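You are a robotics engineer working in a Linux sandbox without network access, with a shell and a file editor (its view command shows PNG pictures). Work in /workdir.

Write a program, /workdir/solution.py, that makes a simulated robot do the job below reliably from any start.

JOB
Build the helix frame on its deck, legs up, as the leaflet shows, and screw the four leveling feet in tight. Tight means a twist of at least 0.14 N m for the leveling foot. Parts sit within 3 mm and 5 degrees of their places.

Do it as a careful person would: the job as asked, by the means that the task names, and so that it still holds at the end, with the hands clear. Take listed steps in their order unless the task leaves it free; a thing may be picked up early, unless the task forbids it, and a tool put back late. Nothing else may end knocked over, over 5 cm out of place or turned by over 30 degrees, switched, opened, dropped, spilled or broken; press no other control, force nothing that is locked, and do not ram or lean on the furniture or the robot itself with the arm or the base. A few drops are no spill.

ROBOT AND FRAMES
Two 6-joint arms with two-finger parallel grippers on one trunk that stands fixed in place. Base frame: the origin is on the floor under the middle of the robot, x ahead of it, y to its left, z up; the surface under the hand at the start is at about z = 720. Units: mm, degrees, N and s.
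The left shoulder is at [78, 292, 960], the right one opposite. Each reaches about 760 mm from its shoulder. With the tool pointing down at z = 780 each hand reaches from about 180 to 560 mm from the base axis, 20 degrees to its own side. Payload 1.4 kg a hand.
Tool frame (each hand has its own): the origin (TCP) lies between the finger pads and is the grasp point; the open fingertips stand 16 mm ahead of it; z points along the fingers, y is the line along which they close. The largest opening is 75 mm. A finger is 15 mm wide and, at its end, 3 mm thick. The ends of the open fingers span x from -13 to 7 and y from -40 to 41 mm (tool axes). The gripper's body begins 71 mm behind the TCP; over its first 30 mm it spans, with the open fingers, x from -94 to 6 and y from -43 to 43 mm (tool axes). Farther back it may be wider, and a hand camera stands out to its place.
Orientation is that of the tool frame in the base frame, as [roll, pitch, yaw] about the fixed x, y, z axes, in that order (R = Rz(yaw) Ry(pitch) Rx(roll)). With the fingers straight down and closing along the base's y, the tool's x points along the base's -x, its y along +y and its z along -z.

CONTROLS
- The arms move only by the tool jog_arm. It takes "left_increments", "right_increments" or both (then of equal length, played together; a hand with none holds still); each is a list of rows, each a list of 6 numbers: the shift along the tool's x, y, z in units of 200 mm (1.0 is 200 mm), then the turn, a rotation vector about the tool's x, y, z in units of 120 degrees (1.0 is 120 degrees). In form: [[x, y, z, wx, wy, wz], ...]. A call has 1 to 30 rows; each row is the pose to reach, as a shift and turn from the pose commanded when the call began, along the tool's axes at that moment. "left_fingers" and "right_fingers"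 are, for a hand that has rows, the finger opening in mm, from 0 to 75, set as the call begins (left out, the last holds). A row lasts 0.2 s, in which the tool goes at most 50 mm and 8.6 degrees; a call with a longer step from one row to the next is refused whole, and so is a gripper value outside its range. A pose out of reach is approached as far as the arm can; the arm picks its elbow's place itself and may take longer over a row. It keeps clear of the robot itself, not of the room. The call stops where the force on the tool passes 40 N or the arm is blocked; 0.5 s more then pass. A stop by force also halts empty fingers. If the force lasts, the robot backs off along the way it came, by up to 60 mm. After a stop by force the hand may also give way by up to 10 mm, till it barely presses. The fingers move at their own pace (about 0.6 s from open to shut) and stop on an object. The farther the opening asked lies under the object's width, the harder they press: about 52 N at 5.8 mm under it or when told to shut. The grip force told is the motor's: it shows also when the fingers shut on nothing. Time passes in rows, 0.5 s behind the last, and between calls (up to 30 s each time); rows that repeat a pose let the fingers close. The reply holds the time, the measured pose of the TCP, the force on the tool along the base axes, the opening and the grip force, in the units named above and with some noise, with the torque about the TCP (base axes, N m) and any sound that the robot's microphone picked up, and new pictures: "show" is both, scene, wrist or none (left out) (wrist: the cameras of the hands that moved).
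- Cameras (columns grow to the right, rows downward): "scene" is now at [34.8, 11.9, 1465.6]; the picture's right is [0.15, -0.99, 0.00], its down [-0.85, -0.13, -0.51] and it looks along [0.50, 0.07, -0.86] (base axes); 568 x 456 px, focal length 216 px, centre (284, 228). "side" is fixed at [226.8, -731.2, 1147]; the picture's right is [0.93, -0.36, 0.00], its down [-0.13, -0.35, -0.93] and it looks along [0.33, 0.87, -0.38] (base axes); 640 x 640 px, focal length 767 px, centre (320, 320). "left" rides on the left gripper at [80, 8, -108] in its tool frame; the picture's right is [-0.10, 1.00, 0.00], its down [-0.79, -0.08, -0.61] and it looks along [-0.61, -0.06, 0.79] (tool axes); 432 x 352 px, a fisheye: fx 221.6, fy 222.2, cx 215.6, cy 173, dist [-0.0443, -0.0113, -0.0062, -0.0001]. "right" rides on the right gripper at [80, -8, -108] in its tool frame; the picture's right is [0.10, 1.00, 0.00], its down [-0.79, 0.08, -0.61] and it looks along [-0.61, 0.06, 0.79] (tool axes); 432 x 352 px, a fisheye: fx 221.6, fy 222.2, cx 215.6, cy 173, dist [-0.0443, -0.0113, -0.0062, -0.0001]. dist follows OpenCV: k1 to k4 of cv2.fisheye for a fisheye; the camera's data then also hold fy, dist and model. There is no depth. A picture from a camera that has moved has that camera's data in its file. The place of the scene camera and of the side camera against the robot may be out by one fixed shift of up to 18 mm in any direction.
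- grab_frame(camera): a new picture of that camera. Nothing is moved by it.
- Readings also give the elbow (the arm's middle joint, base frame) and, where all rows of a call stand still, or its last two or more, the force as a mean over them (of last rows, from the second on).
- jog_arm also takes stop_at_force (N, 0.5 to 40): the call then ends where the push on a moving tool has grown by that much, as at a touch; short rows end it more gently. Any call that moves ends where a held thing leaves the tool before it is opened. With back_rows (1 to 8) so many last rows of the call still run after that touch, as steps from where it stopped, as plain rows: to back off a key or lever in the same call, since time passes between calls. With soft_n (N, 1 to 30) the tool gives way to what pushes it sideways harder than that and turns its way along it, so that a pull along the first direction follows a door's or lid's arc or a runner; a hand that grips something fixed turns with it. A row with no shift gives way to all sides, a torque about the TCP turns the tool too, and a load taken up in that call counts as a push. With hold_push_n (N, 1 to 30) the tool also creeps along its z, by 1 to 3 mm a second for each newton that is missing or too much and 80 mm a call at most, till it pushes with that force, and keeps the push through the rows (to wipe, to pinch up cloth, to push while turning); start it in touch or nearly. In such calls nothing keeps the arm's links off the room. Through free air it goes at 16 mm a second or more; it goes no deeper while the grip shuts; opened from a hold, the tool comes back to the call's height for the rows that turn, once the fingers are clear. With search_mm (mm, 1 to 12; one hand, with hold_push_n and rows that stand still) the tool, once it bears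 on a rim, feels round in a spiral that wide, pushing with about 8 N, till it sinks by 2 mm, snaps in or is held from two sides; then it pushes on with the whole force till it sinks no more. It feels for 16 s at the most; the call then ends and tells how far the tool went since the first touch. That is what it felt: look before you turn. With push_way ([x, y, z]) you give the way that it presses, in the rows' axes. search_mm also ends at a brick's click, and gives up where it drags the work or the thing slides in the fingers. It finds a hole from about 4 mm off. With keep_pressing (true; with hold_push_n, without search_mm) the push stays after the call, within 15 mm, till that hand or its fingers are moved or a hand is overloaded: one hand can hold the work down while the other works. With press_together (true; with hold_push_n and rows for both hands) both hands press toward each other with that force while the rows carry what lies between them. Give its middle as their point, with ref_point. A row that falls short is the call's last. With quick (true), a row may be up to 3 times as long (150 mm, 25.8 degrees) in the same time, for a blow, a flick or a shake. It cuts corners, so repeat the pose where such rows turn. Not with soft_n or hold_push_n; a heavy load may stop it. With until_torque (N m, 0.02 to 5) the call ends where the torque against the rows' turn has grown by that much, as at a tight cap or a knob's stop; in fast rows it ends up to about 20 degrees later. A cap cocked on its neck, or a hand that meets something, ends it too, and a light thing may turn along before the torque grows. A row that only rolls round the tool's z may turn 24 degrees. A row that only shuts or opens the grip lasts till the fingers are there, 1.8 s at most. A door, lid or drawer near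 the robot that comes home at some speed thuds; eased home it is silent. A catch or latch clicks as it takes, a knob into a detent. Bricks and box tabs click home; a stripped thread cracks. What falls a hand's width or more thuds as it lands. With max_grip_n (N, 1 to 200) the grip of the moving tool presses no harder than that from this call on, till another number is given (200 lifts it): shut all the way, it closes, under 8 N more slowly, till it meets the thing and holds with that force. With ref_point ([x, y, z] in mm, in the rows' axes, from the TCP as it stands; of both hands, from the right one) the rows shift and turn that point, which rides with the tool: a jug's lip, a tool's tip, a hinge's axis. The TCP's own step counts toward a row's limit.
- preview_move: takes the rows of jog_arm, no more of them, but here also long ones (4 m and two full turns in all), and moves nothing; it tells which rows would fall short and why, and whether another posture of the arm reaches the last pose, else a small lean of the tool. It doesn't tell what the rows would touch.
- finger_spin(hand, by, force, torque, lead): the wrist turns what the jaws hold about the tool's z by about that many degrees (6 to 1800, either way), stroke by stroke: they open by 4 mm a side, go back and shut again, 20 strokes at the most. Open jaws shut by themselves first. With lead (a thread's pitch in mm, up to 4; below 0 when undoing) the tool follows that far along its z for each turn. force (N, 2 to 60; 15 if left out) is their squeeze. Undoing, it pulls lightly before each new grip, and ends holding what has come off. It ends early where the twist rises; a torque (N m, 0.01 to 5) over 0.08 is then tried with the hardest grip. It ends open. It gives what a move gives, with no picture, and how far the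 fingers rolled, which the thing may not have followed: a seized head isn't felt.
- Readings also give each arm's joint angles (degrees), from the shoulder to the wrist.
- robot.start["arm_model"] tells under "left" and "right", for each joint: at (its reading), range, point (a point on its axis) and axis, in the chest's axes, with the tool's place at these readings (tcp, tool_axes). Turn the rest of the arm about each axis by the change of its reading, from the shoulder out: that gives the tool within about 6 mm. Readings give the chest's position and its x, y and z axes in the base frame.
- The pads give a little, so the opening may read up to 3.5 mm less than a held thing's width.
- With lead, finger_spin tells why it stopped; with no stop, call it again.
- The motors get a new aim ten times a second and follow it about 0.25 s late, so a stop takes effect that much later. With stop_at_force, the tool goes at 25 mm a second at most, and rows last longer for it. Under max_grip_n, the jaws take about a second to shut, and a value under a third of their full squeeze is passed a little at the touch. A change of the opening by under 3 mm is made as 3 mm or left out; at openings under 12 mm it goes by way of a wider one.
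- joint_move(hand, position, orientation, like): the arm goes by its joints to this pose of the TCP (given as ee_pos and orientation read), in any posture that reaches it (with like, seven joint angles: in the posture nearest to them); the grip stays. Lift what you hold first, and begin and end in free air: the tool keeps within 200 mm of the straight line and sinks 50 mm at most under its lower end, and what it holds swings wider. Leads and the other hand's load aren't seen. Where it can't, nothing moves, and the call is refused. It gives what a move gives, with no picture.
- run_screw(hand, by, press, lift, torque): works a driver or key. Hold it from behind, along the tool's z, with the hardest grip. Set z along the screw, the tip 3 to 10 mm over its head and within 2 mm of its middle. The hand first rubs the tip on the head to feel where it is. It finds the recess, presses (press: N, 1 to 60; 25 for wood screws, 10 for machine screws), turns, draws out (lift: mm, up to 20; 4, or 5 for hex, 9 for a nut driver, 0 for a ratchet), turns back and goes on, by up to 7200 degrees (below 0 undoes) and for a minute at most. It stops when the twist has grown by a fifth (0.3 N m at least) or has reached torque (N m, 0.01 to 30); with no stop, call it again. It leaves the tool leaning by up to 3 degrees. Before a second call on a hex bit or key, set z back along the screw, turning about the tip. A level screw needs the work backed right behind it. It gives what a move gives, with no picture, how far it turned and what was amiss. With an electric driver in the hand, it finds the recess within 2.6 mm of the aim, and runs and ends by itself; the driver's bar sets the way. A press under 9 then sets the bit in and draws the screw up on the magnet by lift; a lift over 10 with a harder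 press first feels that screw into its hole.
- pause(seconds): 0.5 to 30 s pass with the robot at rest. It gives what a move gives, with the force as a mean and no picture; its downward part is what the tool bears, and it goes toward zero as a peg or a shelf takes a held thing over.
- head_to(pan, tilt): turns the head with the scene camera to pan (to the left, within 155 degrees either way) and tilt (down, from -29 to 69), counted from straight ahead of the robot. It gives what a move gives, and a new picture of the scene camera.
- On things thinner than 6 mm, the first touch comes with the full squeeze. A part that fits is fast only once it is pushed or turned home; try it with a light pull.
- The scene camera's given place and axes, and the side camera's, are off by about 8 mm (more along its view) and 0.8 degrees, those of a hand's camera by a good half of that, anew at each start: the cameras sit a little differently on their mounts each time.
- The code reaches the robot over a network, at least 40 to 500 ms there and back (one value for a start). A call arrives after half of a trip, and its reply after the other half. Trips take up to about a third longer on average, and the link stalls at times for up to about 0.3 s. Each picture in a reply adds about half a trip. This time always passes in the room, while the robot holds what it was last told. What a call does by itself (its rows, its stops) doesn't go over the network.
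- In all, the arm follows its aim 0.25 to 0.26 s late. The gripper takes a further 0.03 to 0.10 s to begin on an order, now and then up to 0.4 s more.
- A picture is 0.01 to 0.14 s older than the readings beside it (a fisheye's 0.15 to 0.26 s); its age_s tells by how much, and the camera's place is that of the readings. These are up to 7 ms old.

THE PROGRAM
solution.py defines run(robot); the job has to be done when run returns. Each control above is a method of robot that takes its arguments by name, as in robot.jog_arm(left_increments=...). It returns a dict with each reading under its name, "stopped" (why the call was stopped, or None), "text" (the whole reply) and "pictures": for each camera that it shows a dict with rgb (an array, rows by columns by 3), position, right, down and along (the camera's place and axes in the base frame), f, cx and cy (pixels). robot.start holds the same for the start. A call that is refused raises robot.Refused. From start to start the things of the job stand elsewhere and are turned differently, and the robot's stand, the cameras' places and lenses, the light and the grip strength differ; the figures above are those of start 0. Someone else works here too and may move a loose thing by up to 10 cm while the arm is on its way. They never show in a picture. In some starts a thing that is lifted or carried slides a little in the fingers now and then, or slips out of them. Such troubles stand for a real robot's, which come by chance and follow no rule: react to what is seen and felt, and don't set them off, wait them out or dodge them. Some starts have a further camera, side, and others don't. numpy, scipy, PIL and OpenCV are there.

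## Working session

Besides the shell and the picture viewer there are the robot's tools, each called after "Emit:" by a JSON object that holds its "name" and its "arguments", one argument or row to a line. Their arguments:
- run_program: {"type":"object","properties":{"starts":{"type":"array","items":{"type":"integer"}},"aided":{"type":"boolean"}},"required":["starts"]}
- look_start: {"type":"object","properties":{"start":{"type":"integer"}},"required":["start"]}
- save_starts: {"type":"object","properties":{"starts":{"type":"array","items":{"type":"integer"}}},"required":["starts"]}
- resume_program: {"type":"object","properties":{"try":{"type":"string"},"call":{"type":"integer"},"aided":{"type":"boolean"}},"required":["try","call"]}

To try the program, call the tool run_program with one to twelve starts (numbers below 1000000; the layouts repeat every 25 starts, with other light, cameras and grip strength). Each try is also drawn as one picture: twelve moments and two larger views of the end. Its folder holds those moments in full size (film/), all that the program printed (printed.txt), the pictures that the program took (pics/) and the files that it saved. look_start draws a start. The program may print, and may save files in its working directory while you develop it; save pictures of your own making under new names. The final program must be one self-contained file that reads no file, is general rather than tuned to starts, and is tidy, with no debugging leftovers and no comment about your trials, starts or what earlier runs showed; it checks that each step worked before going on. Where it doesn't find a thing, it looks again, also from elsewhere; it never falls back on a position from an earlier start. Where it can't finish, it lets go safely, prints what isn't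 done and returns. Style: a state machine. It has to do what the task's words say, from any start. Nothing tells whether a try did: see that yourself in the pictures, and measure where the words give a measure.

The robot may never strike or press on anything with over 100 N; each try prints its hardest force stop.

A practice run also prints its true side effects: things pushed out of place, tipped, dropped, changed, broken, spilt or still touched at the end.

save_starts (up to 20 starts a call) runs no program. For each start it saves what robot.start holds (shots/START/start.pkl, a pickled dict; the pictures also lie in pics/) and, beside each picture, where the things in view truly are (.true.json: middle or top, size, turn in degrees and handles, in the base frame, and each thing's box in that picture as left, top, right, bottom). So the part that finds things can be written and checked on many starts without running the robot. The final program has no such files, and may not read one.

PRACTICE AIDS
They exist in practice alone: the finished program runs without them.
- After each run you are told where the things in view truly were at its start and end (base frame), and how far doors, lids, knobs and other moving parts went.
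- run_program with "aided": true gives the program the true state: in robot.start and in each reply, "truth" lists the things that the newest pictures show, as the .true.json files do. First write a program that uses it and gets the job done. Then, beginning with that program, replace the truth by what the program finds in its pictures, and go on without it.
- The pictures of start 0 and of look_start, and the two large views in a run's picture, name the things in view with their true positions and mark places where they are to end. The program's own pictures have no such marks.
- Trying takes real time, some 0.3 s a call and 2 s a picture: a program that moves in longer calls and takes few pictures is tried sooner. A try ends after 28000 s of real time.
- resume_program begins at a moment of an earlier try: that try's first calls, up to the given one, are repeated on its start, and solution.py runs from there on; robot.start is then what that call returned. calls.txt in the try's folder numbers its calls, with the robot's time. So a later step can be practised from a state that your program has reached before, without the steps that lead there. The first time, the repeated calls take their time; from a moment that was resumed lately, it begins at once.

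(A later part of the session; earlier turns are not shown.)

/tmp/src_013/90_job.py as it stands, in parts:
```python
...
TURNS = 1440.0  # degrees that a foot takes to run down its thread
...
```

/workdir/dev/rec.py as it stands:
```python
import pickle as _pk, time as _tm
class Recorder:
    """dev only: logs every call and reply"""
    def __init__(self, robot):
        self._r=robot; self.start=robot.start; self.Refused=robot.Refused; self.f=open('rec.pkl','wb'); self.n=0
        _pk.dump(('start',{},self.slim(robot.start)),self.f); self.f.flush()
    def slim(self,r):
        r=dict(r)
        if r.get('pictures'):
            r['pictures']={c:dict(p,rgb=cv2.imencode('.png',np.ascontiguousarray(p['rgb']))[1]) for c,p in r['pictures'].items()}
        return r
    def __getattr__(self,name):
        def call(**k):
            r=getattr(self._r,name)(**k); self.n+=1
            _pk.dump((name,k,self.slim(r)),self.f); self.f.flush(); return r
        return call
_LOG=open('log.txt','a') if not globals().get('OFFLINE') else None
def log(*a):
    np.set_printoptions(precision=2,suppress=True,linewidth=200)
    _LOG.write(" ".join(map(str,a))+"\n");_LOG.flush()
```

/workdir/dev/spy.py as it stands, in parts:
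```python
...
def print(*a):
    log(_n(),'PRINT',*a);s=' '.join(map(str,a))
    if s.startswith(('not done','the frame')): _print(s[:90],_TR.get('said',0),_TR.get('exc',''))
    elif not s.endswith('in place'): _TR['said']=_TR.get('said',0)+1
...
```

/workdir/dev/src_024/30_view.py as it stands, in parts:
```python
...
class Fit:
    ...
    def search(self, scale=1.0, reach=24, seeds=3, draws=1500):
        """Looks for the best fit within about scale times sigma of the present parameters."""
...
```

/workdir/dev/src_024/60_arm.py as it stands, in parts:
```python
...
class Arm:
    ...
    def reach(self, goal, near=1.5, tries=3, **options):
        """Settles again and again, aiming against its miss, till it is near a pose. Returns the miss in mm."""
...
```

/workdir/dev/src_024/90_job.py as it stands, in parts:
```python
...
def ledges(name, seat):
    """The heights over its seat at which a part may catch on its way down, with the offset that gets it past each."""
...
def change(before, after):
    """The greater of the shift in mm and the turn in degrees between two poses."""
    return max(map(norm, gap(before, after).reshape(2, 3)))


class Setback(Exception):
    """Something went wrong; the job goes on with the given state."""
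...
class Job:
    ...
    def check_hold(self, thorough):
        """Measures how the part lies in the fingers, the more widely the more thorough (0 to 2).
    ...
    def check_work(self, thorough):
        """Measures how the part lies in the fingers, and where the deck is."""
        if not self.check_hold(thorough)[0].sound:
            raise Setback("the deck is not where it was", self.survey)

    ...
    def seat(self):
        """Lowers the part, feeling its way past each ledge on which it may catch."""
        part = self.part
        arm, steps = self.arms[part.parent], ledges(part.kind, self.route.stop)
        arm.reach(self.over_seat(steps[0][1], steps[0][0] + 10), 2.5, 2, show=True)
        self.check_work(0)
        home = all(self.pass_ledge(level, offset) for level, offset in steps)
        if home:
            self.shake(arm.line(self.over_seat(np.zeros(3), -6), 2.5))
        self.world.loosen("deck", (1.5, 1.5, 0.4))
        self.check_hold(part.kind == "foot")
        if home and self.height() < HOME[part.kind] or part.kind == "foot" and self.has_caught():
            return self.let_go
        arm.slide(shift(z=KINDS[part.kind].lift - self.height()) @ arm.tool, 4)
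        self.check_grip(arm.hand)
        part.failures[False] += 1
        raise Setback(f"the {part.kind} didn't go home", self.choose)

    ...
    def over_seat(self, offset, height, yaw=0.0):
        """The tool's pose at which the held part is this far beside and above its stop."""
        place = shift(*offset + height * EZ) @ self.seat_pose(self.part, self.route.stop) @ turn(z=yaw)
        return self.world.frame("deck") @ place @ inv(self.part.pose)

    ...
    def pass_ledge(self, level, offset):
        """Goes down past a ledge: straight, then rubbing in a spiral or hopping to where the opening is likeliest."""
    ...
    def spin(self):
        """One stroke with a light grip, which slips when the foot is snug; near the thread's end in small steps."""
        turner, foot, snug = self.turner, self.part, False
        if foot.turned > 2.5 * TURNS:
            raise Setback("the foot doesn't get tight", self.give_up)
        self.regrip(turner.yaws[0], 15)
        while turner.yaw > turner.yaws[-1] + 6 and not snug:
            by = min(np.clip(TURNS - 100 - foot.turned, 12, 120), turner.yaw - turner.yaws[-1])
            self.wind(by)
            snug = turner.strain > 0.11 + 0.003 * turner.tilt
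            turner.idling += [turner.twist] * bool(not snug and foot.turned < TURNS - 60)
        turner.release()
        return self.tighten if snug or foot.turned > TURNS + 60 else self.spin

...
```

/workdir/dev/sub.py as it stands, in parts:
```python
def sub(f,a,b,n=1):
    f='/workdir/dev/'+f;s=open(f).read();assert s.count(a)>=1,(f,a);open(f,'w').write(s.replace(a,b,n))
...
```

```bash
cd /workdir/dev; sed -n 226,385p src/90_job.py
```

```text
        if part.kind == "foot":
            return self.refit_foot(part, fit.views, (1.0, 1.0), (2.5, 3.0 * len(fit.views)), *[ASKEW] * (part.seat is not None))
        return fit.share[part] > 0.45

    def check_hold(self, thorough):
        """Measures how the part lies in the fingers, the more widely the more thorough (0 to 2).

        Returns the fit, and whether the part was seen.
        """
        part = self.part
        if part.kind == "foot":
            fit = self.look(self.eyes, {self.leg_in(self.route.stop): IN_SEAT["leg"]})
            if thorough > 1:  # begin with the foot square between the pads
                part.pose = aligned(shift(y=-part.pose[1, 3]) @ part.pose, unit(part.pose[:3, 2] * (1, 0, 1)))
            doubts = (1.0, 2.5), (4.0, 12.0 if part.parent in self.eyes else 3.0), ASKEW
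            return fit, self.refit_foot(part, fit.views, *doubts[:1 + thorough])
        across = abs(part.pose[1, :3])
        slid = np.r_[(0.4 if part.kind == "leg" else 1, 0.4, 0.8) * (1 - across), 0.5 * across]
        if thorough:
            fit = self.refit(part, 0.25 + slid, 0.25 + 8 * slid, [turn(y=pivot) @ part.pose for pivot in (12, -12, 25, -25)])
        else:
            fit = self.look(self.eyes, {part: 0.25 + slid})
        return fit, fit.share[part] > 0.4

    def check_work(self, thorough):
        """Measures how the part lies in the fingers, and where the deck is."""
        if not self.check_hold(thorough)[0].sound:
            raise Setback("the deck is not where it was", self.survey)

    def merit(self, part, pose, views):
        """How well a part would fit these views if it had this pose."""
        own, part.pose = part.pose, pose
        fit = self.world.measure(views, {part: np.full(6, 0.5)})
        part.pose = own
        return fit.share[part] * fit.amount[part]

    def check_way_up(self):
        """Turns the held part over in the model if it fits the pictures clearly better so."""
        part, views = self.part, [self.view(hand) for hand in self.eyes]
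        overturned, shape, part.shape = part.pose @ part.shape.overturn, part.shape, part.shape.astray
        if self.merit(part, overturned, views) > 1.05 * self.merit(part, part.pose, views) + 3:
            part.pose = overturned
        part.shape = shape

    def sweep(self, centre, radius):
        """Views that show each spot of the table round a point from several sides."""
        relief, spots = self.planner.relief(), self.planner.table(20)
        spots = spots - relief.above(spots)[:, None] * EZ
        spots = spots[(np.linalg.norm((spots - centre)[:, :2], axis=1) < radius) & (spots[:, 2] < TABLE + 60) & (spots[:, 0] < 720)]
        nearness = np.exp(-distance.cdist(spots, spots, "sqeuclidean") / 2 / 70 ** 2)
        wanted, views = np.full(len(spots), 3), []
        while len(views) < radius / 40 and wanted.sum() > 0.15 * len(spots):
            at = (nearness @ wanted ** 2).argmax()
            views += self.look_at(spots[at] + 12 * EZ, 270, views).views
            view, eye = views[-1], views[-1].pose[:3, 3]
            seen = view.clear(view.pixels(spots), view.open) & relief.shows(eye, spots) & (np.linalg.norm(spots - eye, axis=1) < 380)
            wanted = np.maximum(wanted - (seen | (nearness[at] > 0.7)), 0)
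        return views

    def examine(self, part, pose, earlier=()):
        """Takes three close looks, and tells whether the part lies near this pose."""
        views, middle, relief = [], carry(pose, part.shape.middle), self.planner.relief([part])
        for _ in range(3):
            views += self.look_at(middle, 170 if part.kind == "foot" else 240, views).views
        if part.kind == "foot":
            pose, score = fit_lying_foot(views, relief, middle, (10, 5, 2.5)) if part.astray else fit_known_foot(views, pose, 3.0, 8.0)
        elif part.astray:
            pose, score = find_wood(self.world, part, [*views, *earlier], relief, middle, 40, [pose])[0]
        else:
            pose, score, _ = fit_wood(self.world, part, views, pose, ASTRAY)
        there = score > (POSSIBLE if part.kind == "foot" and part.seat is not None else LIKELY)
        if there:
            self.move(part, pose)
        return there

    def find(self, name):
        """Looks over the table, more widely each time, round where a missing part was last thought to be."""
        world = self.world
        missing = [part for part in world.parts(name) if part.lost]
        first = min(missing, key=lambda part: part.searches)
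        centre, radius = carry(world.pose(first), first.shape.skin.mean(0)), min(190 + 80 * first.searches, 430)
        for part in missing:
            part.searches += norm(gap(world.pose(part), world.pose(first))[:3]) < 100
        views, relief, doubtful = self.sweep(centre, radius), self.planner.relief(), 0
        if name == "foot":
            found = find_feet(views, relief, centre, radius, [world.pose(leg)[:3, 3] + HEAD * EZ for leg in world.parts("leg") if leg.done])
        else:
            found = find_wood(world, first, views, relief, centre, radius)
        seen = [carry(world.pose(part), part.shape.middle) for part in world.parts(name) if not part.lost]
        for pose, score in found:
            spot = carry(pose, first.shape.middle)
            if not missing or score < POSSIBLE or doubtful > 3 or any(norm(spot - rival) < 22 for rival in seen + self.blanks * bool(score < LIKELY)):
                continue
            part = min(missing, key=lambda part: norm(gap(world.pose(part), pose)[:3]))
            seen.append(spot)
            if score > SURE and self.part is None:
                self.move(part, pose)
            elif not self.examine(part, pose, views):
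                self.blanks, doubtful = self.blanks + [spot], doubtful + 1
                continue
            part.lost, part.sure = False, True
            missing.remove(part)

    # ------------------------------------------------------------ finding things

    def begin(self):
        """Takes each hand to its park, and finds its fingers in its camera's picture."""
        for hand, arm in self.arms.items():
            arm.jump(self.world.readings(hand, PARKS[hand] @ turn(*3 * self.planner.whim)))
            arm.grip(75, show=True)
            if not self.world.fit_mount(self.view(hand)):
                raise Setback(f"the {hand} camera doesn't show its fingers", self.begin)
        return self.survey

    def survey(self):
        """Finds the deck and both racks, first from the head and then from each hand."""
        world, planner = self.world, self.planner
        for hand in HANDS:
            self.park(hand)
        view = self.view("scene")
        for base in BASES:
            items = [item for item in world.items if item.parent == base and not item.lost and item.kind != "foot"]
            pose, score = locate(view, base, items)
            if score < 0.3 and planner.edge is None:
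                raise Setback(f"the {base} is not in sight", self.turn_head)
            if base == "deck" and abs(wrap(yaw_of(pose) - yaw_of(world.frame(base)))) > 90:
                pose = pose @ turn(z=180)
            world.place(base, pose if score > 0.3 else world.frame(base), (14, 14, 2))
        world.accept(world.measure([view]))
        if planner.edge is None:
            planner.edge = table_edge(view, world.frame("deck"))
        if not self.pulls:
            world.wall = max(carry(world.frame("joist rack"), JOIST_RACK.blocks[0])[:, 1].max() + 90, WALL)
            planner.fences = fences(world.frame("deck"), world.wall)
        for hand, base, offset in (("left", "deck", (-40, 110, 20)), ("left", "joist rack", (-40, -60, 40)),
                                   ("right", "deck", (-40, -130, 20))):
            if not self.look_at(world.frame(base)[:3, 3] + offset, 300, hand=hand).sound:
                raise Setback(f"the {hand} hand doesn't see the {base} where the head does", self.turn_head)
        return self.draw_deck if self.part else self.take_stock

    def turn_head(self):
        pan, tilt = self.robot.start["head pan, tilt"]
        side = (-1) ** int(self.tries)
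        self.world.read(self.robot.head_to(pan=pan + 12 * side, tilt=min(tilt + 5 * side, 68)))
        return self.survey

    def take_stock(self):
        if any(foot.lost for foot in self.world.parts("foot")):
            self.find("foot")
        for foot in self.world.parts("foot"):
            foot.sure = False  # it gets a close look when its turn has come
        return self.draw_deck

    def search(self):
        self.find(self.part.kind)
        return self.choose

    def study(self):
        """Makes sure of a part whose pose is in doubt."""
        part = self.part
```

```bash
cd /workdir/dev; cat src/60_arm.py; cat build.py mk.sh
```

```text
# ---------------------------------------------------------------- moving an arm

SHAKE = np.array([0.3, 1.2, -1.1, 1.0, 0.6, 0.7])  # a swing, in degrees, that just frees each joint from its friction
DRAG = np.array([0.25, 0.9, 0.3, 0.55, 0.5, 0.35])  # how far friction holds each joint behind its aim
CALM = [*np.linspace(1.6, 0.6, 13), 0]  # swings that die away


class Arm:
    """Sends rows to one arm, and keeps track of the joint angles that its motors aim at."""

    def __init__(self, robot, world, hand):
        self.robot, self.world, self.hand = robot, world, hand
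        self.chain = world.chains[hand]
        self.aim, self.synced = world.angles[hand], None
        self.droop = np.array([0, -0.08, -0.25, 0.15, 0, 0])
        self.reply = robot.start

    @property
    def angles(self):
        return self.world.angles[self.hand]

    @property
    def tool(self):
        return self.world.tool(self.hand)

    @property
    def opening(self):
        return self.world.openings[self.hand]

    @property
    def sure(self):
        """Whether the aim is known exactly: a stop of either arm resets it to where the tool is."""
        return self.synced == self.world.stops and abs(self.aim - self.angles).max() < 2.5

    def take(self, reply):
        self.reply = reply
        reply["stopped"] = reply["stopped"] or any("out of reach" in name for name in reply)
        self.world.read(reply)
        if reply["stopped"]:
            self.aim = self.angles
        return reply

    def jump(self, angles):
        """A move by the joints in free air, after which the aim is known exactly."""
        pose = self.chain.pose(angles)
        reply = self.robot.joint_move(hand=self.hand, position=pose[:3, 3].tolist(),
                                      orientation=to_euler(pose[:3, :3]).tolist(), like=np.insert(angles, 2, 0).tolist())
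        self.aim, self.synced = angles, self.world.stops
        return self.take(reply)

    def rows(self, aims):
        back = inv(self.chain.pose(self.aim))
        steps = [back @ self.chain.pose(aim) for aim in aims]
        return [[*(step[:3, 3] / 200).tolist(), *(rotvec(step[:3, :3]) / 120).tolist()] for step in steps]

    def spaced(self, aims, most):
        """The aims, with more between them wherever a step would exceed most (mm, degrees) or rush a joint."""
        out, last = [], self.aim
        for aim in aims:
            for count in itertools.count(1 + int(abs(aim - last).max() / (1.2 * most[1]))):
                poses = [self.chain.pose(q) for q in np.linspace(last, aim, count + 1)]
                steps = np.array([gap(a, b) for a, b in zip(poses, poses[1:])]).reshape(-1, 2, 3)
                if (np.linalg.norm(steps, axis=2) < most).all():
                    break
            out += list(np.linspace(last, aim, count + 1)[1:])
            last = aim
        return out

    def play(self, aims, fingers=None, show=False, **options):
        aims = self.spaced(aims, (44, 20 if options.get("quick") else 8.2))
        if fingers is not None:
            options[self.hand + "_fingers"] = float(fingers)
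        for first in range(0, len(aims), 30):
            part = aims[first:first + 30]
            if show and first + 30 >= len(aims):
                options["show"] = "wrist"
            options[self.hand + "_increments"] = self.rows(part)
            reply = self.robot.jog_arm(**options)
            self.aim = part[-1]
            if self.take(reply)["stopped"]:
                break
        return self.reply

    def aims(self, poses):
        return [self.world.readings(self.hand, pose) + self.droop for pose in poses]

    def shaken(self, poses, sizes=1.2):
        """Aims that swing about these poses, so that friction leaves no joint behind."""
        sizes = np.broadcast_to(sizes, len(poses)) * (-1) ** np.arange(len(poses))
        return [aim + SHAKE * size for aim, size in zip(self.aims(poses), sizes)]

    def led(self, poses):
        """Aims that run ahead of these poses by as much as friction holds each joint back."""
        aims = np.array(self.aims(poses))
        return list(aims + DRAG * np.tanh(np.gradient(aims, axis=0) / 0.15))

    def line(self, goal, step=12.0, start=None):
        """An even number of poses along the straight way from the tool, or from start, to goal."""
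        start = self.tool if start is None else start
        way = gap(start, goal)
        count = 2 * max(1, math.ceil(max(norm(way[:3]) / step, norm(way[3:]) / 5) / 2))
        return [nudge(start, way * (k + 1) / count) for k in range(count)]

    def slide(self, goal, step=8.0, **options):
        """Goes straight to a pose, shaking itself free of friction, and stands still there."""
        line = self.line(goal, step)
        return self.play(self.shaken(line + [goal] * 2, [1.2] * len(line) + [0, 0]), **options)

    def settle(self, goal, step=6.0, **options):
        """Goes straight to a pose in free air, comes to rest on it, and learns how far the arm droops there."""
        line = self.line(goal, step) if norm(gap(self.tool, goal)[:3]) > step else []
        reply = self.play(self.shaken(line + [goal] * len(CALM), [1.2] * len(line) + CALM), **options)
        miss = self.world.readings(self.hand, goal) - self.angles
        if abs(miss).max() < 1.0:
            self.droop = self.droop + 0.35 * miss
        return reply

    def reach(self, goal, near=1.5, tries=3, **options):
        """Settles again and again, aiming against its miss, till it is near a pose. Returns the miss in mm."""
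        bias = np.zeros(6)
        for _ in range(tries):
            stopped = self.settle(nudge(goal, bias), **options)["stopped"]
            miss = gap(self.tool, goal)
            if stopped or norm(miss[:3]) < near:
                break
            bias += 0.4 * miss
        return norm(miss[:3])

    def relax(self):
        """Takes the aim back to where the tool is, so that it neither pushes nor pulls."""
        return self.play(self.shaken([self.tool] * 5, [1.2, 1.0, 0.8, 0.6, 0]))

    def grip(self, opening, **options):
        return self.play([self.aim] * 3, fingers=opening, **options)

    def torque(self, point):
        """The torque, in N m, that acts on the tool about the plumb line through a point."""
        lever = (self.tool[:3, 3] - point) / 1000
        return self.reply[self.hand + "_torque"][2] + np.cross(lever, self.reply[self.hand + "_contact_force"])[2]
import sys,glob,os
skip=('90',) if len(sys.argv)>1 and not os.environ.get('MAIN') else ()
parts=[open(f).read().strip('\n') for f in sorted(glob.glob('/workdir/dev/src/*.py')) if os.path.basename(f)[:2] not in skip]
parts+=[open(f).read().strip('\n') for f in sys.argv[1:]]
open('/workdir/solution.py','w').write('\n\n\n'.join(parts)+'\n')
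compile(open('/workdir/solution.py').read(),'solution.py','exec')
cd /workdir/dev; MAIN=1 python3 build.py rec.py spy.py "$@"
```

```bash
cd /workdir/dev; cat spy.py | head -150; sed -n 385,455p src/90_job.py
```

```text
# dev only: logging wrappers
import sys as _sys, traceback as _tb
_J=[None]
def _n(): return getattr(_J[0].robot,'n',0)
def _f(a): return '['+' '.join(f'{v:.1f}' for v in np.ravel(a))+']'
_NAMES={'long joist':'long joist','cross joist':'cross joist','leg':'frame leg','foot':'leveling foot'}
_MID={'long joist':-23.5,'cross joist':-20,'leg':-50,'foot':-6}
_TR={}
def _truth(part):
    """error of the estimate against the truth, relative to the deck"""
    tr=_TR.get('last');dk=_TR.get('deck')
    if not tr or not dk or part.kind not in _NAMES: return ''
    W=_J[0].world;D=planar(*dk['centre'][:2],720,dk['yaw']);E=W.frame('deck')
    if abs(wrap(yaw_of(D)-yaw_of(E)))>90: D=D@turn(z=180)
    P=D@inv(E)@W.pose(part);c=carry(P,(0,0,_MID[part.kind]))
    ts=[t for t in tr if t['name']==_NAMES[part.kind]]
    if not ts: return 'T none'
    t=min(ts,key=lambda t:norm(c-t['centre']))
    return f"T est-true {_f(c-t['centre'])} z{t['centre'][2]:.0f} tilt {t['tilt']}/{np.degrees(np.arccos(np.clip(P[2,2],-1,1))):.0f}"
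class Recorder2(Recorder):
    def __getattr__(self,name):
        c=Recorder.__getattr__(self,name)
        def call(**k):
            r=c(**k)
            if r.get('truth') and r.get('pictures'):
                _TR['last']=r['truth']
                for t in r['truth']:
                    if t['name']=='frame deck': _TR['deck']=t
            for p in (r.get('pictures') or {}).values(): p['call']=self.n
            if 'clock' in r: _TR['clock']=r['clock']
            extra=[l for l in r.get('text','').split('\n') if l and ('out of reach' in l or not l.startswith(('left','right','clock','chest','head','stops so far')))]
            if name!='grab_frame' and (extra or r.get('stopped')): log(self.n,'  !',name,r.get('stopped'),str(extra)[:300])
            return r
        return call
def _wrap_state(name):
    o=getattr(Job,name)
    def f(self):
        r=self.route;x=''
        if name in('take','carry_on') and r: x=f'{r.part.kind} {r.hand} seat {r.seat} stop {r.stop} passed {r.passed} score {r.score:.1f}'+(f' grasp {r.grasp} w{KINDS[r.part.kind].widths[r.grasp]} {_f(KINDS[r.part.kind].grasps[r.grasp][:3,2:].T)} axis {_f(self.world.pose(r.part)[:3,2])}' if name=='take' else '')
        log(_n(),f"== {name} t={_TR.get('clock',0):.0f} cpu={_tm.process_time():.0f} tries={self.tries}",x)
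        try: return o(self)
        except Setback: raise
        except Exception as e:
            log(_n(),'EXC',_tb.format_exc());_TR['exc']=_TR.get('exc',0)+1;raise
    f.__name__=name;setattr(Job,name,f)
for _s in 'survey turn_head take_stock search study draw_deck choose take carry_on lay_down hand_over bring seat let_go screw tighten recover give_up finish'.split(): _wrap_state(_s)
_oo=World.measure;_oa=World.accept
_OBS=None if globals().get('OFFLINE') else open('obs.stream','wb')
_ov=World.view
def _view(self,reply,camera):
    v=_ov(self,reply,camera);v.call=reply['pictures'][camera].get('call',0);return v
World.view=_view
def _measure(self,views,free=None,wide=False):
    if _OBS:
        _pk.dump(dict(n=_n(),mean=self.mean,cov=self.cov.astype(np.float32),angles=self.angles,openings=self.openings,wide=wide,items=[(i.kind,i.parent,i.pose,i.seat,i.lost) for i in self.items],astray=[i.astray for i in self.items],edge=_J[0].planner.edge,
            views=[(v.camera,v.call) for v in views],free={self.items.index(i):s for i,s in (free or {}).items()},scene=self.scene_camera),_OBS);_OBS.flush()
    f=_oo(self,views,free,wide);f.free=free;f.wide=wide;f.prev=_TR.get('prev');_TR['prev']=(_n(),[round(f.amount[i]) for i in free or {}]);return f
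def _accept(self,f):
    views,free=f.views,f.free
    h=views[0].camera;b=inv(self.frame('deck'))@self.frame(h+' camera');old={i:i.pose for i in free or {}}
    _oa(self,f)
    log(_n(),'look',h[0],'+'*(len(views)-1),'W'*f.wide,'ok' if f.sound else 'UNSOUND','%.2f/%d'%f.support(view=0),'inn',_f(gap(b,inv(self.frame('deck'))@self.frame(h+' camera'))),
        *[f'| {i.kind} {f.share[i]:.2f}/{f.amount[i]:.0f} d{_f(gap(np.eye(4),inv(old[i])@i.pose))} {_truth(i)}' for i in free or {}],*([f'vs {_TR["prev"][1]}' if not f.wide else f'vs {f.prev[1]}'] if free and _TR['prev'][0]==_n() and (f.prev or [0])[0]==_n() or free and not f.wide and _TR['prev'][1]!=[round(f.amount[i]) for i in free] else []))
    return f
World.measure=_measure;World.accept=_accept
_om=Job.move
def _move(self,foot,pose):
    b=self.world.pose(foot);_om(self,foot,pose);log(_n(),'  moved',foot.kind,_f(gap(b,self.world.pose(foot))),_truth(foot))
Job.move=_move
_of=fit_known_foot
def fit_known_foot(*a):
    p,s=_of(*a);log('    fit_known',len(a[0]),a[2:],'%.2f'%s,'' if p is None else _f(p[:3,2:].T));return p,s
_off=find_feet
def find_feet(*a):
    r=_off(*a);log('    find_feet',len(a[0]),_f(a[2]),a[3],*['%.2f%s'%(s,_f(p[:3,3])) for p,s in r[:7]]);return r
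_ofw=fit_wood
def fit_wood(*a):
    p,s,e=_ofw(*a);log('    fit_wood','%.2f %.0f'%(s,e),_f(gap(a[3],p)),_f(p[:3].T));return p,s,e
_oex=Job.examine
def _examine(self,part,pose,*a):
    r=_oex(self,part,pose,*a);log(_n(),'  examine',part.kind,r,_f(pose[:3,3]));return r
Job.examine=_examine
_omt=Planner.meeting
def _meeting(self,part,stop):
    T,g=_omt(self,part,stop);log(_n(),'  meeting',None if T is None else (_f(T[:3,2:].T),g,KINDS[part.kind].widths[g],_f((T@part.pose@KINDS[part.kind].grasps[g])[:3,2])));return T,g
Planner.meeting=_meeting
_omi=Job.misfit;_LM=[None]
def _misfit(self,part,seat):
    m=_omi(self,part,seat)
    if _LM[0]!=(_n(),_f(m)):
        _LM[0]=(_n(),_f(m));log(_n(),'  misfit',_f(m),'F',_f(self.arms[part.parent].reply[part.parent+'_contact_force']) if part.parent in HANDS else '')
    return m
Job.misfit=_misfit
_oc=Job.clasp
def _clasp(self,hand,grasp):
    part=self.part;e=gap(self.world.pose(part)@KINDS[part.kind].grasps[grasp],self.arms[hand].tool);ok=_oc(self,hand,grasp);log(_n(),'  clasp',ok,self.arms[hand].opening,'err',_f(e));return ok
Job.clasp=_clasp
_ot=Arm.torque;_LT=[None]
def _torque(self,point):
    t=_ot(self,point)
    if _LT[0]!=_n(): _LT[0]=_n();log(_n(),'  torque %.2f'%t,int(_J[0].part.turned),'lag6 %.1f'%(self.aim-self.angles)[5],'F',_f(self.reply[self.hand+'_contact_force']),self.opening)
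    return t
Arm.torque=_torque
_ost=Planner.stroke
def _stroke(self,foot):
    r=_ost(self,foot);log('  stroke',r[0],r[1],r[2][:1],r[2][-1:]);return r
Planner.stroke=_stroke
_op=Planner.pull
def _pull(self):
    r=_op(self);log('  pull',self.edge,_f(self.world.frame('deck')[:2,3]),'%.1f'%yaw_of(self.world.frame('deck')),_f(r));return r
Planner.pull=_pull
_print=print
def print(*a):
    log(_n(),'PRINT',*a);s=' '.join(map(str,a))
    if s.startswith(('not done','the frame')): _print(s[:90],_TR.get('said',0),_TR.get('exc',''))
    elif not s.endswith('in place'): _TR['said']=_TR.get('said',0)+1
_ol=locate
def locate(view,base,items):
    r=_ol(view,base,items);log('  locate',base,'%.2f'%r[1]);return r
_oi=Job.__init__
def _init(self,robot): _J[0]=self;_oi(self,robot)
Job.__init__=_init
def run(robot):
    try: Job(Recorder2(robot) if not globals().get('OFFLINE') else robot).run()
    except Exception as e:
        if globals().get('OFFLINE'): raise
        log(_tb.format_exc());_print('CRASH',repr(e)[:150])

_ofm=World.fit_mount
def _fit_mount(self,view):
    r=_ofm(self,view);log('  mount',view.camera,r,_f(self.mean[self.slots[view.camera,'mount']]));return r
World.fit_mount=_fit_mount
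        part = self.part
        part.sure = self.examine(part, self.world.pose(part))
        if not part.sure:
            self.lose(part)
            raise Setback(f"the {part.kind} is not where it was", self.choose)
        return self.choose

    # ------------------------------------------------------------ building

    def draw_deck(self):
        """Pulls the deck by one of its brackets to where the arms reach all of it."""
        world, planner = self.world, self.planner
        way = planner.pull()
        hand, grasp = planner.handle(way)
        if hand is None or norm(way) < 25 + 10 * self.pulls or self.pulls > 2:
            return self.choose
        arm, beyond = self.arms[hand], way + np.clip(way / 2, -5, 5)
        self.approach(hand, shift(z=50) @ world.frame("deck") @ grasp, 28)
        if not self.look([hand], wide=True).sound:
            raise Setback("the deck is not where it was", self.survey)
        self.pulls += 1
        arm.settle(world.frame("deck") @ grasp)
        arm.grip(0, max_grip_n=200)
        if abs(arm.opening - JOIST_WIDTH) < 3:
            start, hold = arm.tool, inv(arm.tool) @ world.frame("deck")
            lever = (start[:3, 3] - world.frame("deck")[:3, 3])[1]
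            aside = shift(y=beyond[1]) @ start
            line = arm.line(aside, 4) + arm.line(nudge(start, np.r_[beyond, 0, 0, -0.022 * lever]), 5, aside)
            arm.play(arm.shaken(line, 1.0))
            arm.relax()
            world.place("deck", arm.tool @ hold, (5, 5, 1.5))
        arm.grip(28)
        arm.slide(shift(z=70) @ arm.tool, show=True)
        if not self.look([hand], wide=True).sound:
            raise Setback("the deck is not where it was pulled to", self.survey)
        return self.draw_deck

    def choose(self):
        """Decides what comes next, in the leaflet's order."""
        world = self.world
        self.tries += 0.25
        name = next((name for name in KINDS if world.free_seats(name)), None)
        if name is None or self.tries > PATIENCE:
            return self.give_up if name else self.finish
        parts, seats = [part for part in world.parts(name) if not part.done], world.free_seats(name)
        missing, known = [part for part in parts if part.lost], [part for part in parts if not part.lost]
        for self.part in known:
            if not self.part.sure:
                return self.study
            if self.is_seated(self.part) and self.part.seat == self.part.target:
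                return self.screw if name == "foot" else self.tick
        begun = [part for part in known if part.target in seats
                 and (name != "foot" or part.parent in HANDS or world.pose(part)[2, 3] > TABLE + LEG_HEIGHT)]
        route = None
        if begun:
            route = self.planner.next_route(begun[:1], [begun[0].target])
        elif known and all(part.searches > (1 if name == "foot" else 3) for part in missing):
            route = self.planner.next_route(known, seats)
        if route:
            self.route, self.part, route.part.target = route, route.part, route.seat
            return self.carry_on if route.part.parent in HANDS else self.take
        if any(part.searches < 5 for part in missing):
            self.part = missing[0]
            return self.search
        for part in known:
            part.sure = False
        self.tries += 4
        raise Setback(f"no {name} can be taken", self.survey)

    def take(self):
        world, route, part = self.world, self.route, self.part
```

```bash
cd /workdir/runs; python3 - <<'E'
import glob,re,collections
H=collections.defaultdict(list)
low=[]
for d in sorted(glob.glob('02[234]_*')):
    st=None
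    for l in open(d+'/log.txt'):
        m=re.search(r'== (\w+)',l)
        if m: st=m.group(1);k=0;continue
        if st=='seat' and ' look ' in l:
            m=re.search(r'\| (long joist|cross joist|leg) ([\d.]+)/(\d+)',l)
            if m:
                k+=1
                H[m.group(1),min(k,2),'+' in l.split('ok')[0]].append(float(m.group(2)))
                if float(m.group(2))<0.45: low.append((d,l.strip()[:200]))
import numpy as np
for k,v in sorted(H.items()): print(k,len(v),np.percentile(v,[0,2,10,50,90]).round(2))
for x in low[:40]: print(*x)
E
```

```text
('cross joist', 1, False) 105 [0.1  0.5  0.57 0.69 0.87]
('cross joist', 2, False) 108 [0.18 0.22 0.63 0.83 0.93]
('leg', 1, False) 275 [0.42 0.53 0.6  0.72 0.84]
('leg', 2, False) 327 [0.25 0.41 0.52 0.71 0.84]
('long joist', 1, False) 108 [0.44 0.52 0.66 0.81 0.91]
('long joist', 2, False) 129 [0.51 0.56 0.61 0.78 0.91]
022_start151 251 look r +  ok 0.78/670 inn [0.8 -0.0 -0.4 -0.2 0.1 0.0] | leg 0.44/26 d[0.1 0.0 0.1 0.0 -0.0 -0.0] T est-true [0.5 0.0 -0.1] z779 tilt 0/0
022_start151 482 look r +  ok 0.81/332 inn [-0.5 0.7 0.2 -0.1 0.0 0.5] | leg 0.41/32 d[-0.9 -0.2 0.0 -0.0 0.2 0.0] T est-true [-0.5 -0.5 -0.7] z780 tilt 3/0
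022_start152 204 look r +  ok 0.84/626 inn [0.1 -0.1 0.6 0.1 -0.1 -0.1] | leg 0.37/28 d[0.0 0.0 0.0 0.0 0.0 0.0] T est-true [-1.4 -0.5 -0.7] z780 tilt 2/1
022_start153 342 look r +  ok 0.88/390 inn [0.9 1.1 -1.2 -0.0 0.0 0.5] | leg 0.44/36 d[-1.2 -0.3 0.0 -0.1 0.5 -0.2] T est-true [-0.7 0.3 0.2] z779 tilt 3/1
022_start160 429 look r +  ok 0.85/1140 inn [0.3 0.1 0.7 -0.1 0.2 0.1] | leg 0.40/11 d[0.0 0.0 0.0 0.0 0.0 0.0] T est-true [0.4 2.3 1.9] z779 tilt 2/0
023_start164 171 look r   ok 0.82/575 inn [0.5 1.0 -0.3 -0.1 0.1 0.0] | leg 0.42/19 d[-0.1 -0.1 -0.2 -0.1 0.2 0.0] T est-true [-0.9 -1.8 6.7] z822 tilt 1/0
023_start164 175 look r   ok 0.77/495 inn [-0.4 -0.1 -0.9 -0.3 0.2 0.0] | leg 0.27/8 d[0.0 0.0 0.0 0.0 0.0 0.0] T est-true [-0.3 -2.2 6.6] z779 tilt 2/1
023_start166 71 look l +  ok 0.87/382 inn [-0.1 -0.3 -0.2 0.0 -0.2 0.0] | long joist 0.44/68 d[-0.2 0.1 0.2 -0.0 -0.3 -0.1] T est-true [0.5 -0.3 6.9] z780 tilt 2/0
023_start167 207 look r +  ok 0.89/981 inn [0.6 0.4 -0.5 -0.1 0.1 0.0] | leg 0.43/34 d[0.1 0.0 -0.0 0.0 -0.2 -0.0] T est-true [-1.1 -0.2 1.4] z827 tilt 6/0
023_start167 211 look r +  ok 0.86/955 inn [0.7 0.2 -0.3 -0.1 0.0 0.0] | leg 0.44/35 d[0.1 0.0 -0.0 0.0 -0.2 -0.0] T est-true [-0.2 0.0 0.9] z821 tilt 6/0
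023_start171 170 look r +  ok 0.79/492 inn [-0.4 -0.7 0.9 -0.1 -0.4 -0.1] | leg 0.43/38 d[-0.1 0.0 0.2 -0.0 0.2 -0.0] T est-true [-0.3 0.4 3.4] z779 tilt 1/1
023_start179 457 look l +  ok 0.85/772 inn [0.7 -1.4 0.4 -0.0 0.1 -0.3] | leg 0.38/17 d[0.0 0.0 0.0 0.0 0.0 0.0] T est-true [-0.5 0.6 -0.9] z780 tilt 3/0
024_start185 346 look r +  ok 0.85/1056 inn [-0.2 0.3 -0.3 -0.2 0.0 -0.1] | leg 0.25/5 d[0.0 0.0 0.0 0.0 0.0 0.0] T est-true [0.8 1.7 0.1] z779 tilt 2/0
024_start194 156 look l +  ok 0.65/520 inn [3.0 -3.0 0.2 -0.1 -0.1 -0.9] | cross joist 0.10/26 d[0.0 0.0 0.0 0.0 0.0 0.0] T est-true [-3.4 -1.1 16.8] z790 tilt 5/3
024_start194 162 look l +  ok 0.75/579 inn [6.8 -3.0 -1.8 -0.4 -0.1 -2.1] | cross joist 0.21/54 d[0.0 0.0 0.0 0.0 0.0 0.0] T est-true [-4.0 -1.2 15.7] z779 tilt 3/4
024_start194 168 look l +  ok 0.79/595 inn [8.2 -4.6 -0.9 -0.3 -0.2 -2.0] | cross joist 0.22/55 d[0.0 0.0 0.0 0.0 0.0 0.0] T est-true [-2.6 -0.4 15.2] z774 tilt 3/4
024_start194 174 look l +  ok 0.79/598 inn [7.2 -3.2 -0.9 -0.4 -0.2 -1.6] | cross joist 0.22/57 d[0.0 0.0 0.0 0.0 0.0 0.0] T est-true [-2.6 -1.6 15.3] z774 tilt 3/3
024_start194 177 look l +  ok 0.83/617 inn [4.7 -3.8 1.2 0.3 -0.0 -1.2] | cross joist 0.18/44 d[0.0 0.0 0.0 0.0 0.0 0.0] T est-true [-0.9 -2.0 16.6] z769 tilt 3/4
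024_start194 306 look r +  ok 0.83/820 inn [-1.3 -1.1 -0.3 0.0 -0.2 0.2] | leg 0.39/15 d[0.0 0.0 0.0 0.0 0.0 0.0] T est-true [1.8 0.3 0.1] z779 tilt 2/0
024_start194 382 look r +  ok 0.85/724 inn [-1.2 -0.2 0.5 0.0 0.0 -0.0] | leg 0.40/11 d[0.0 0.0 0.0 0.0 0.0 0.0] T est-true [2.0 0.8 -0.9] z780 tilt 3/0
```

```bash
cd /workdir/dev; cp -r src src_024b; python3 - <<'E'
from sub import *
sub('src/90_job.py','''        if not self.check_hold(thorough)[0].sound:
            raise Setback("the deck is not where it was", self.survey)
''','''        fit, seen = self.check_hold(thorough)
        if not fit.sound:
            raise Setback("the deck is not where it was", self.survey)
        if not (seen or thorough):
            self.check_work(1)
''')
sub('src/90_job.py','''        arm, steps = self.arms[part.parent], ledges(part.kind, self.route.stop)
        arm.reach(self.over_seat(steps[0][1], steps[0][0] + 10), 2.5, 2, show=True)
        self.check_work(0)
        home = all(self.pass_ledge(level, offset) for level, offset in steps)
''','''        arm, steps, before = self.arms[part.parent], ledges(part.kind, self.route.stop), part.pose
        arm.reach(self.over_seat(steps[0][1], steps[0][0] + 10), 2.5, 2, show=True)
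        self.check_work(0)
        home = change(before, part.pose) < 8 and all(self.pass_ledge(level, offset) for level, offset in steps)
''')
sub('src/90_job.py','''        while turner.yaw > turner.yaws[-1] + 6 and not snug:
''','''        most = max(TURNS + 60, foot.turned + 45)
        while turner.yaw > turner.yaws[-1] + 6 and foot.turned <= most and not snug:
''')
E
(timeout 550 python3 mock.py 0 5 20 > /tmp/m1.txt & timeout 550 python3 mock.py 1 3 22 > /tmp/m2.txt; wait); tail -5 /tmp/m1.txt /tmp/m2.txt
```

```text
tail: option used in invalid context -- 5
```

```bash
cd /workdir/dev; cat /tmp/m1.txt /tmp/m2.txt | cut -c1-200; sh mk.sh
```

```text
0 t=1428 calls=663 pics=371 cpu=23 lL16 lL16 lL16 cL14 cL14 cL14 gL7 gR13 gR15 gR16 fL12 fR14 fR16 fR16 {} [('choose', 7), ('bring', 6), ('spin', 2)] []
5 t=1511 calls=690 pics=386 cpu=26 lL16 lL16 lL16 cL11 cL14 cL14 gRr7 gL16 gR13 gR15 gR16 fRp4H fR10 fR15 fR16 {} [('choose', 8), ('bring', 6), ('take', 2)] []
20 t=1541 calls=722 pics=405 cpu=23 lLr-4 lR6 lL14 lL16 cLr5 cR15 cL12 cL13 gR13 gR15 gR10 gR16 fR10 fR13 fR15 fR16 {'bring swung': 4} [('bring', 7), ('choose', 6), ('spin', 2)] []
1 t=1632 calls=754 pics=417 cpu=29 lLr5 lR16 lL14 lL16 cLr0 cR10 cL13 cL14 gR13 gR15 gR10 gR16 fRp-0H fRp4H fR13 fR15 {} [('choose', 9), ('bring', 6), ('hand_over', 3)] []
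3 t=1477 calls=693 pics=388 cpu=22 lR8 lL14 lL15 cLr5 cR15 cL12 cL14 gR8 gR13 gR16 gR16 fR10 fR10 fR16 fR16 {} [('bring', 6), ('choose', 6), ('spin', 2)] []
22 t=1561 calls=703 pics=391 cpu=30 lR14 lL15 lL16! cLr6 cR16 cLr6 cR16 cL15 gR13 gR15 gR16 gR16 fRp2H fRp4H fR12 fR16 {'bring swung': 3} [('choose', 10), ('bring', 6), ('hand_over', 3)] []
```

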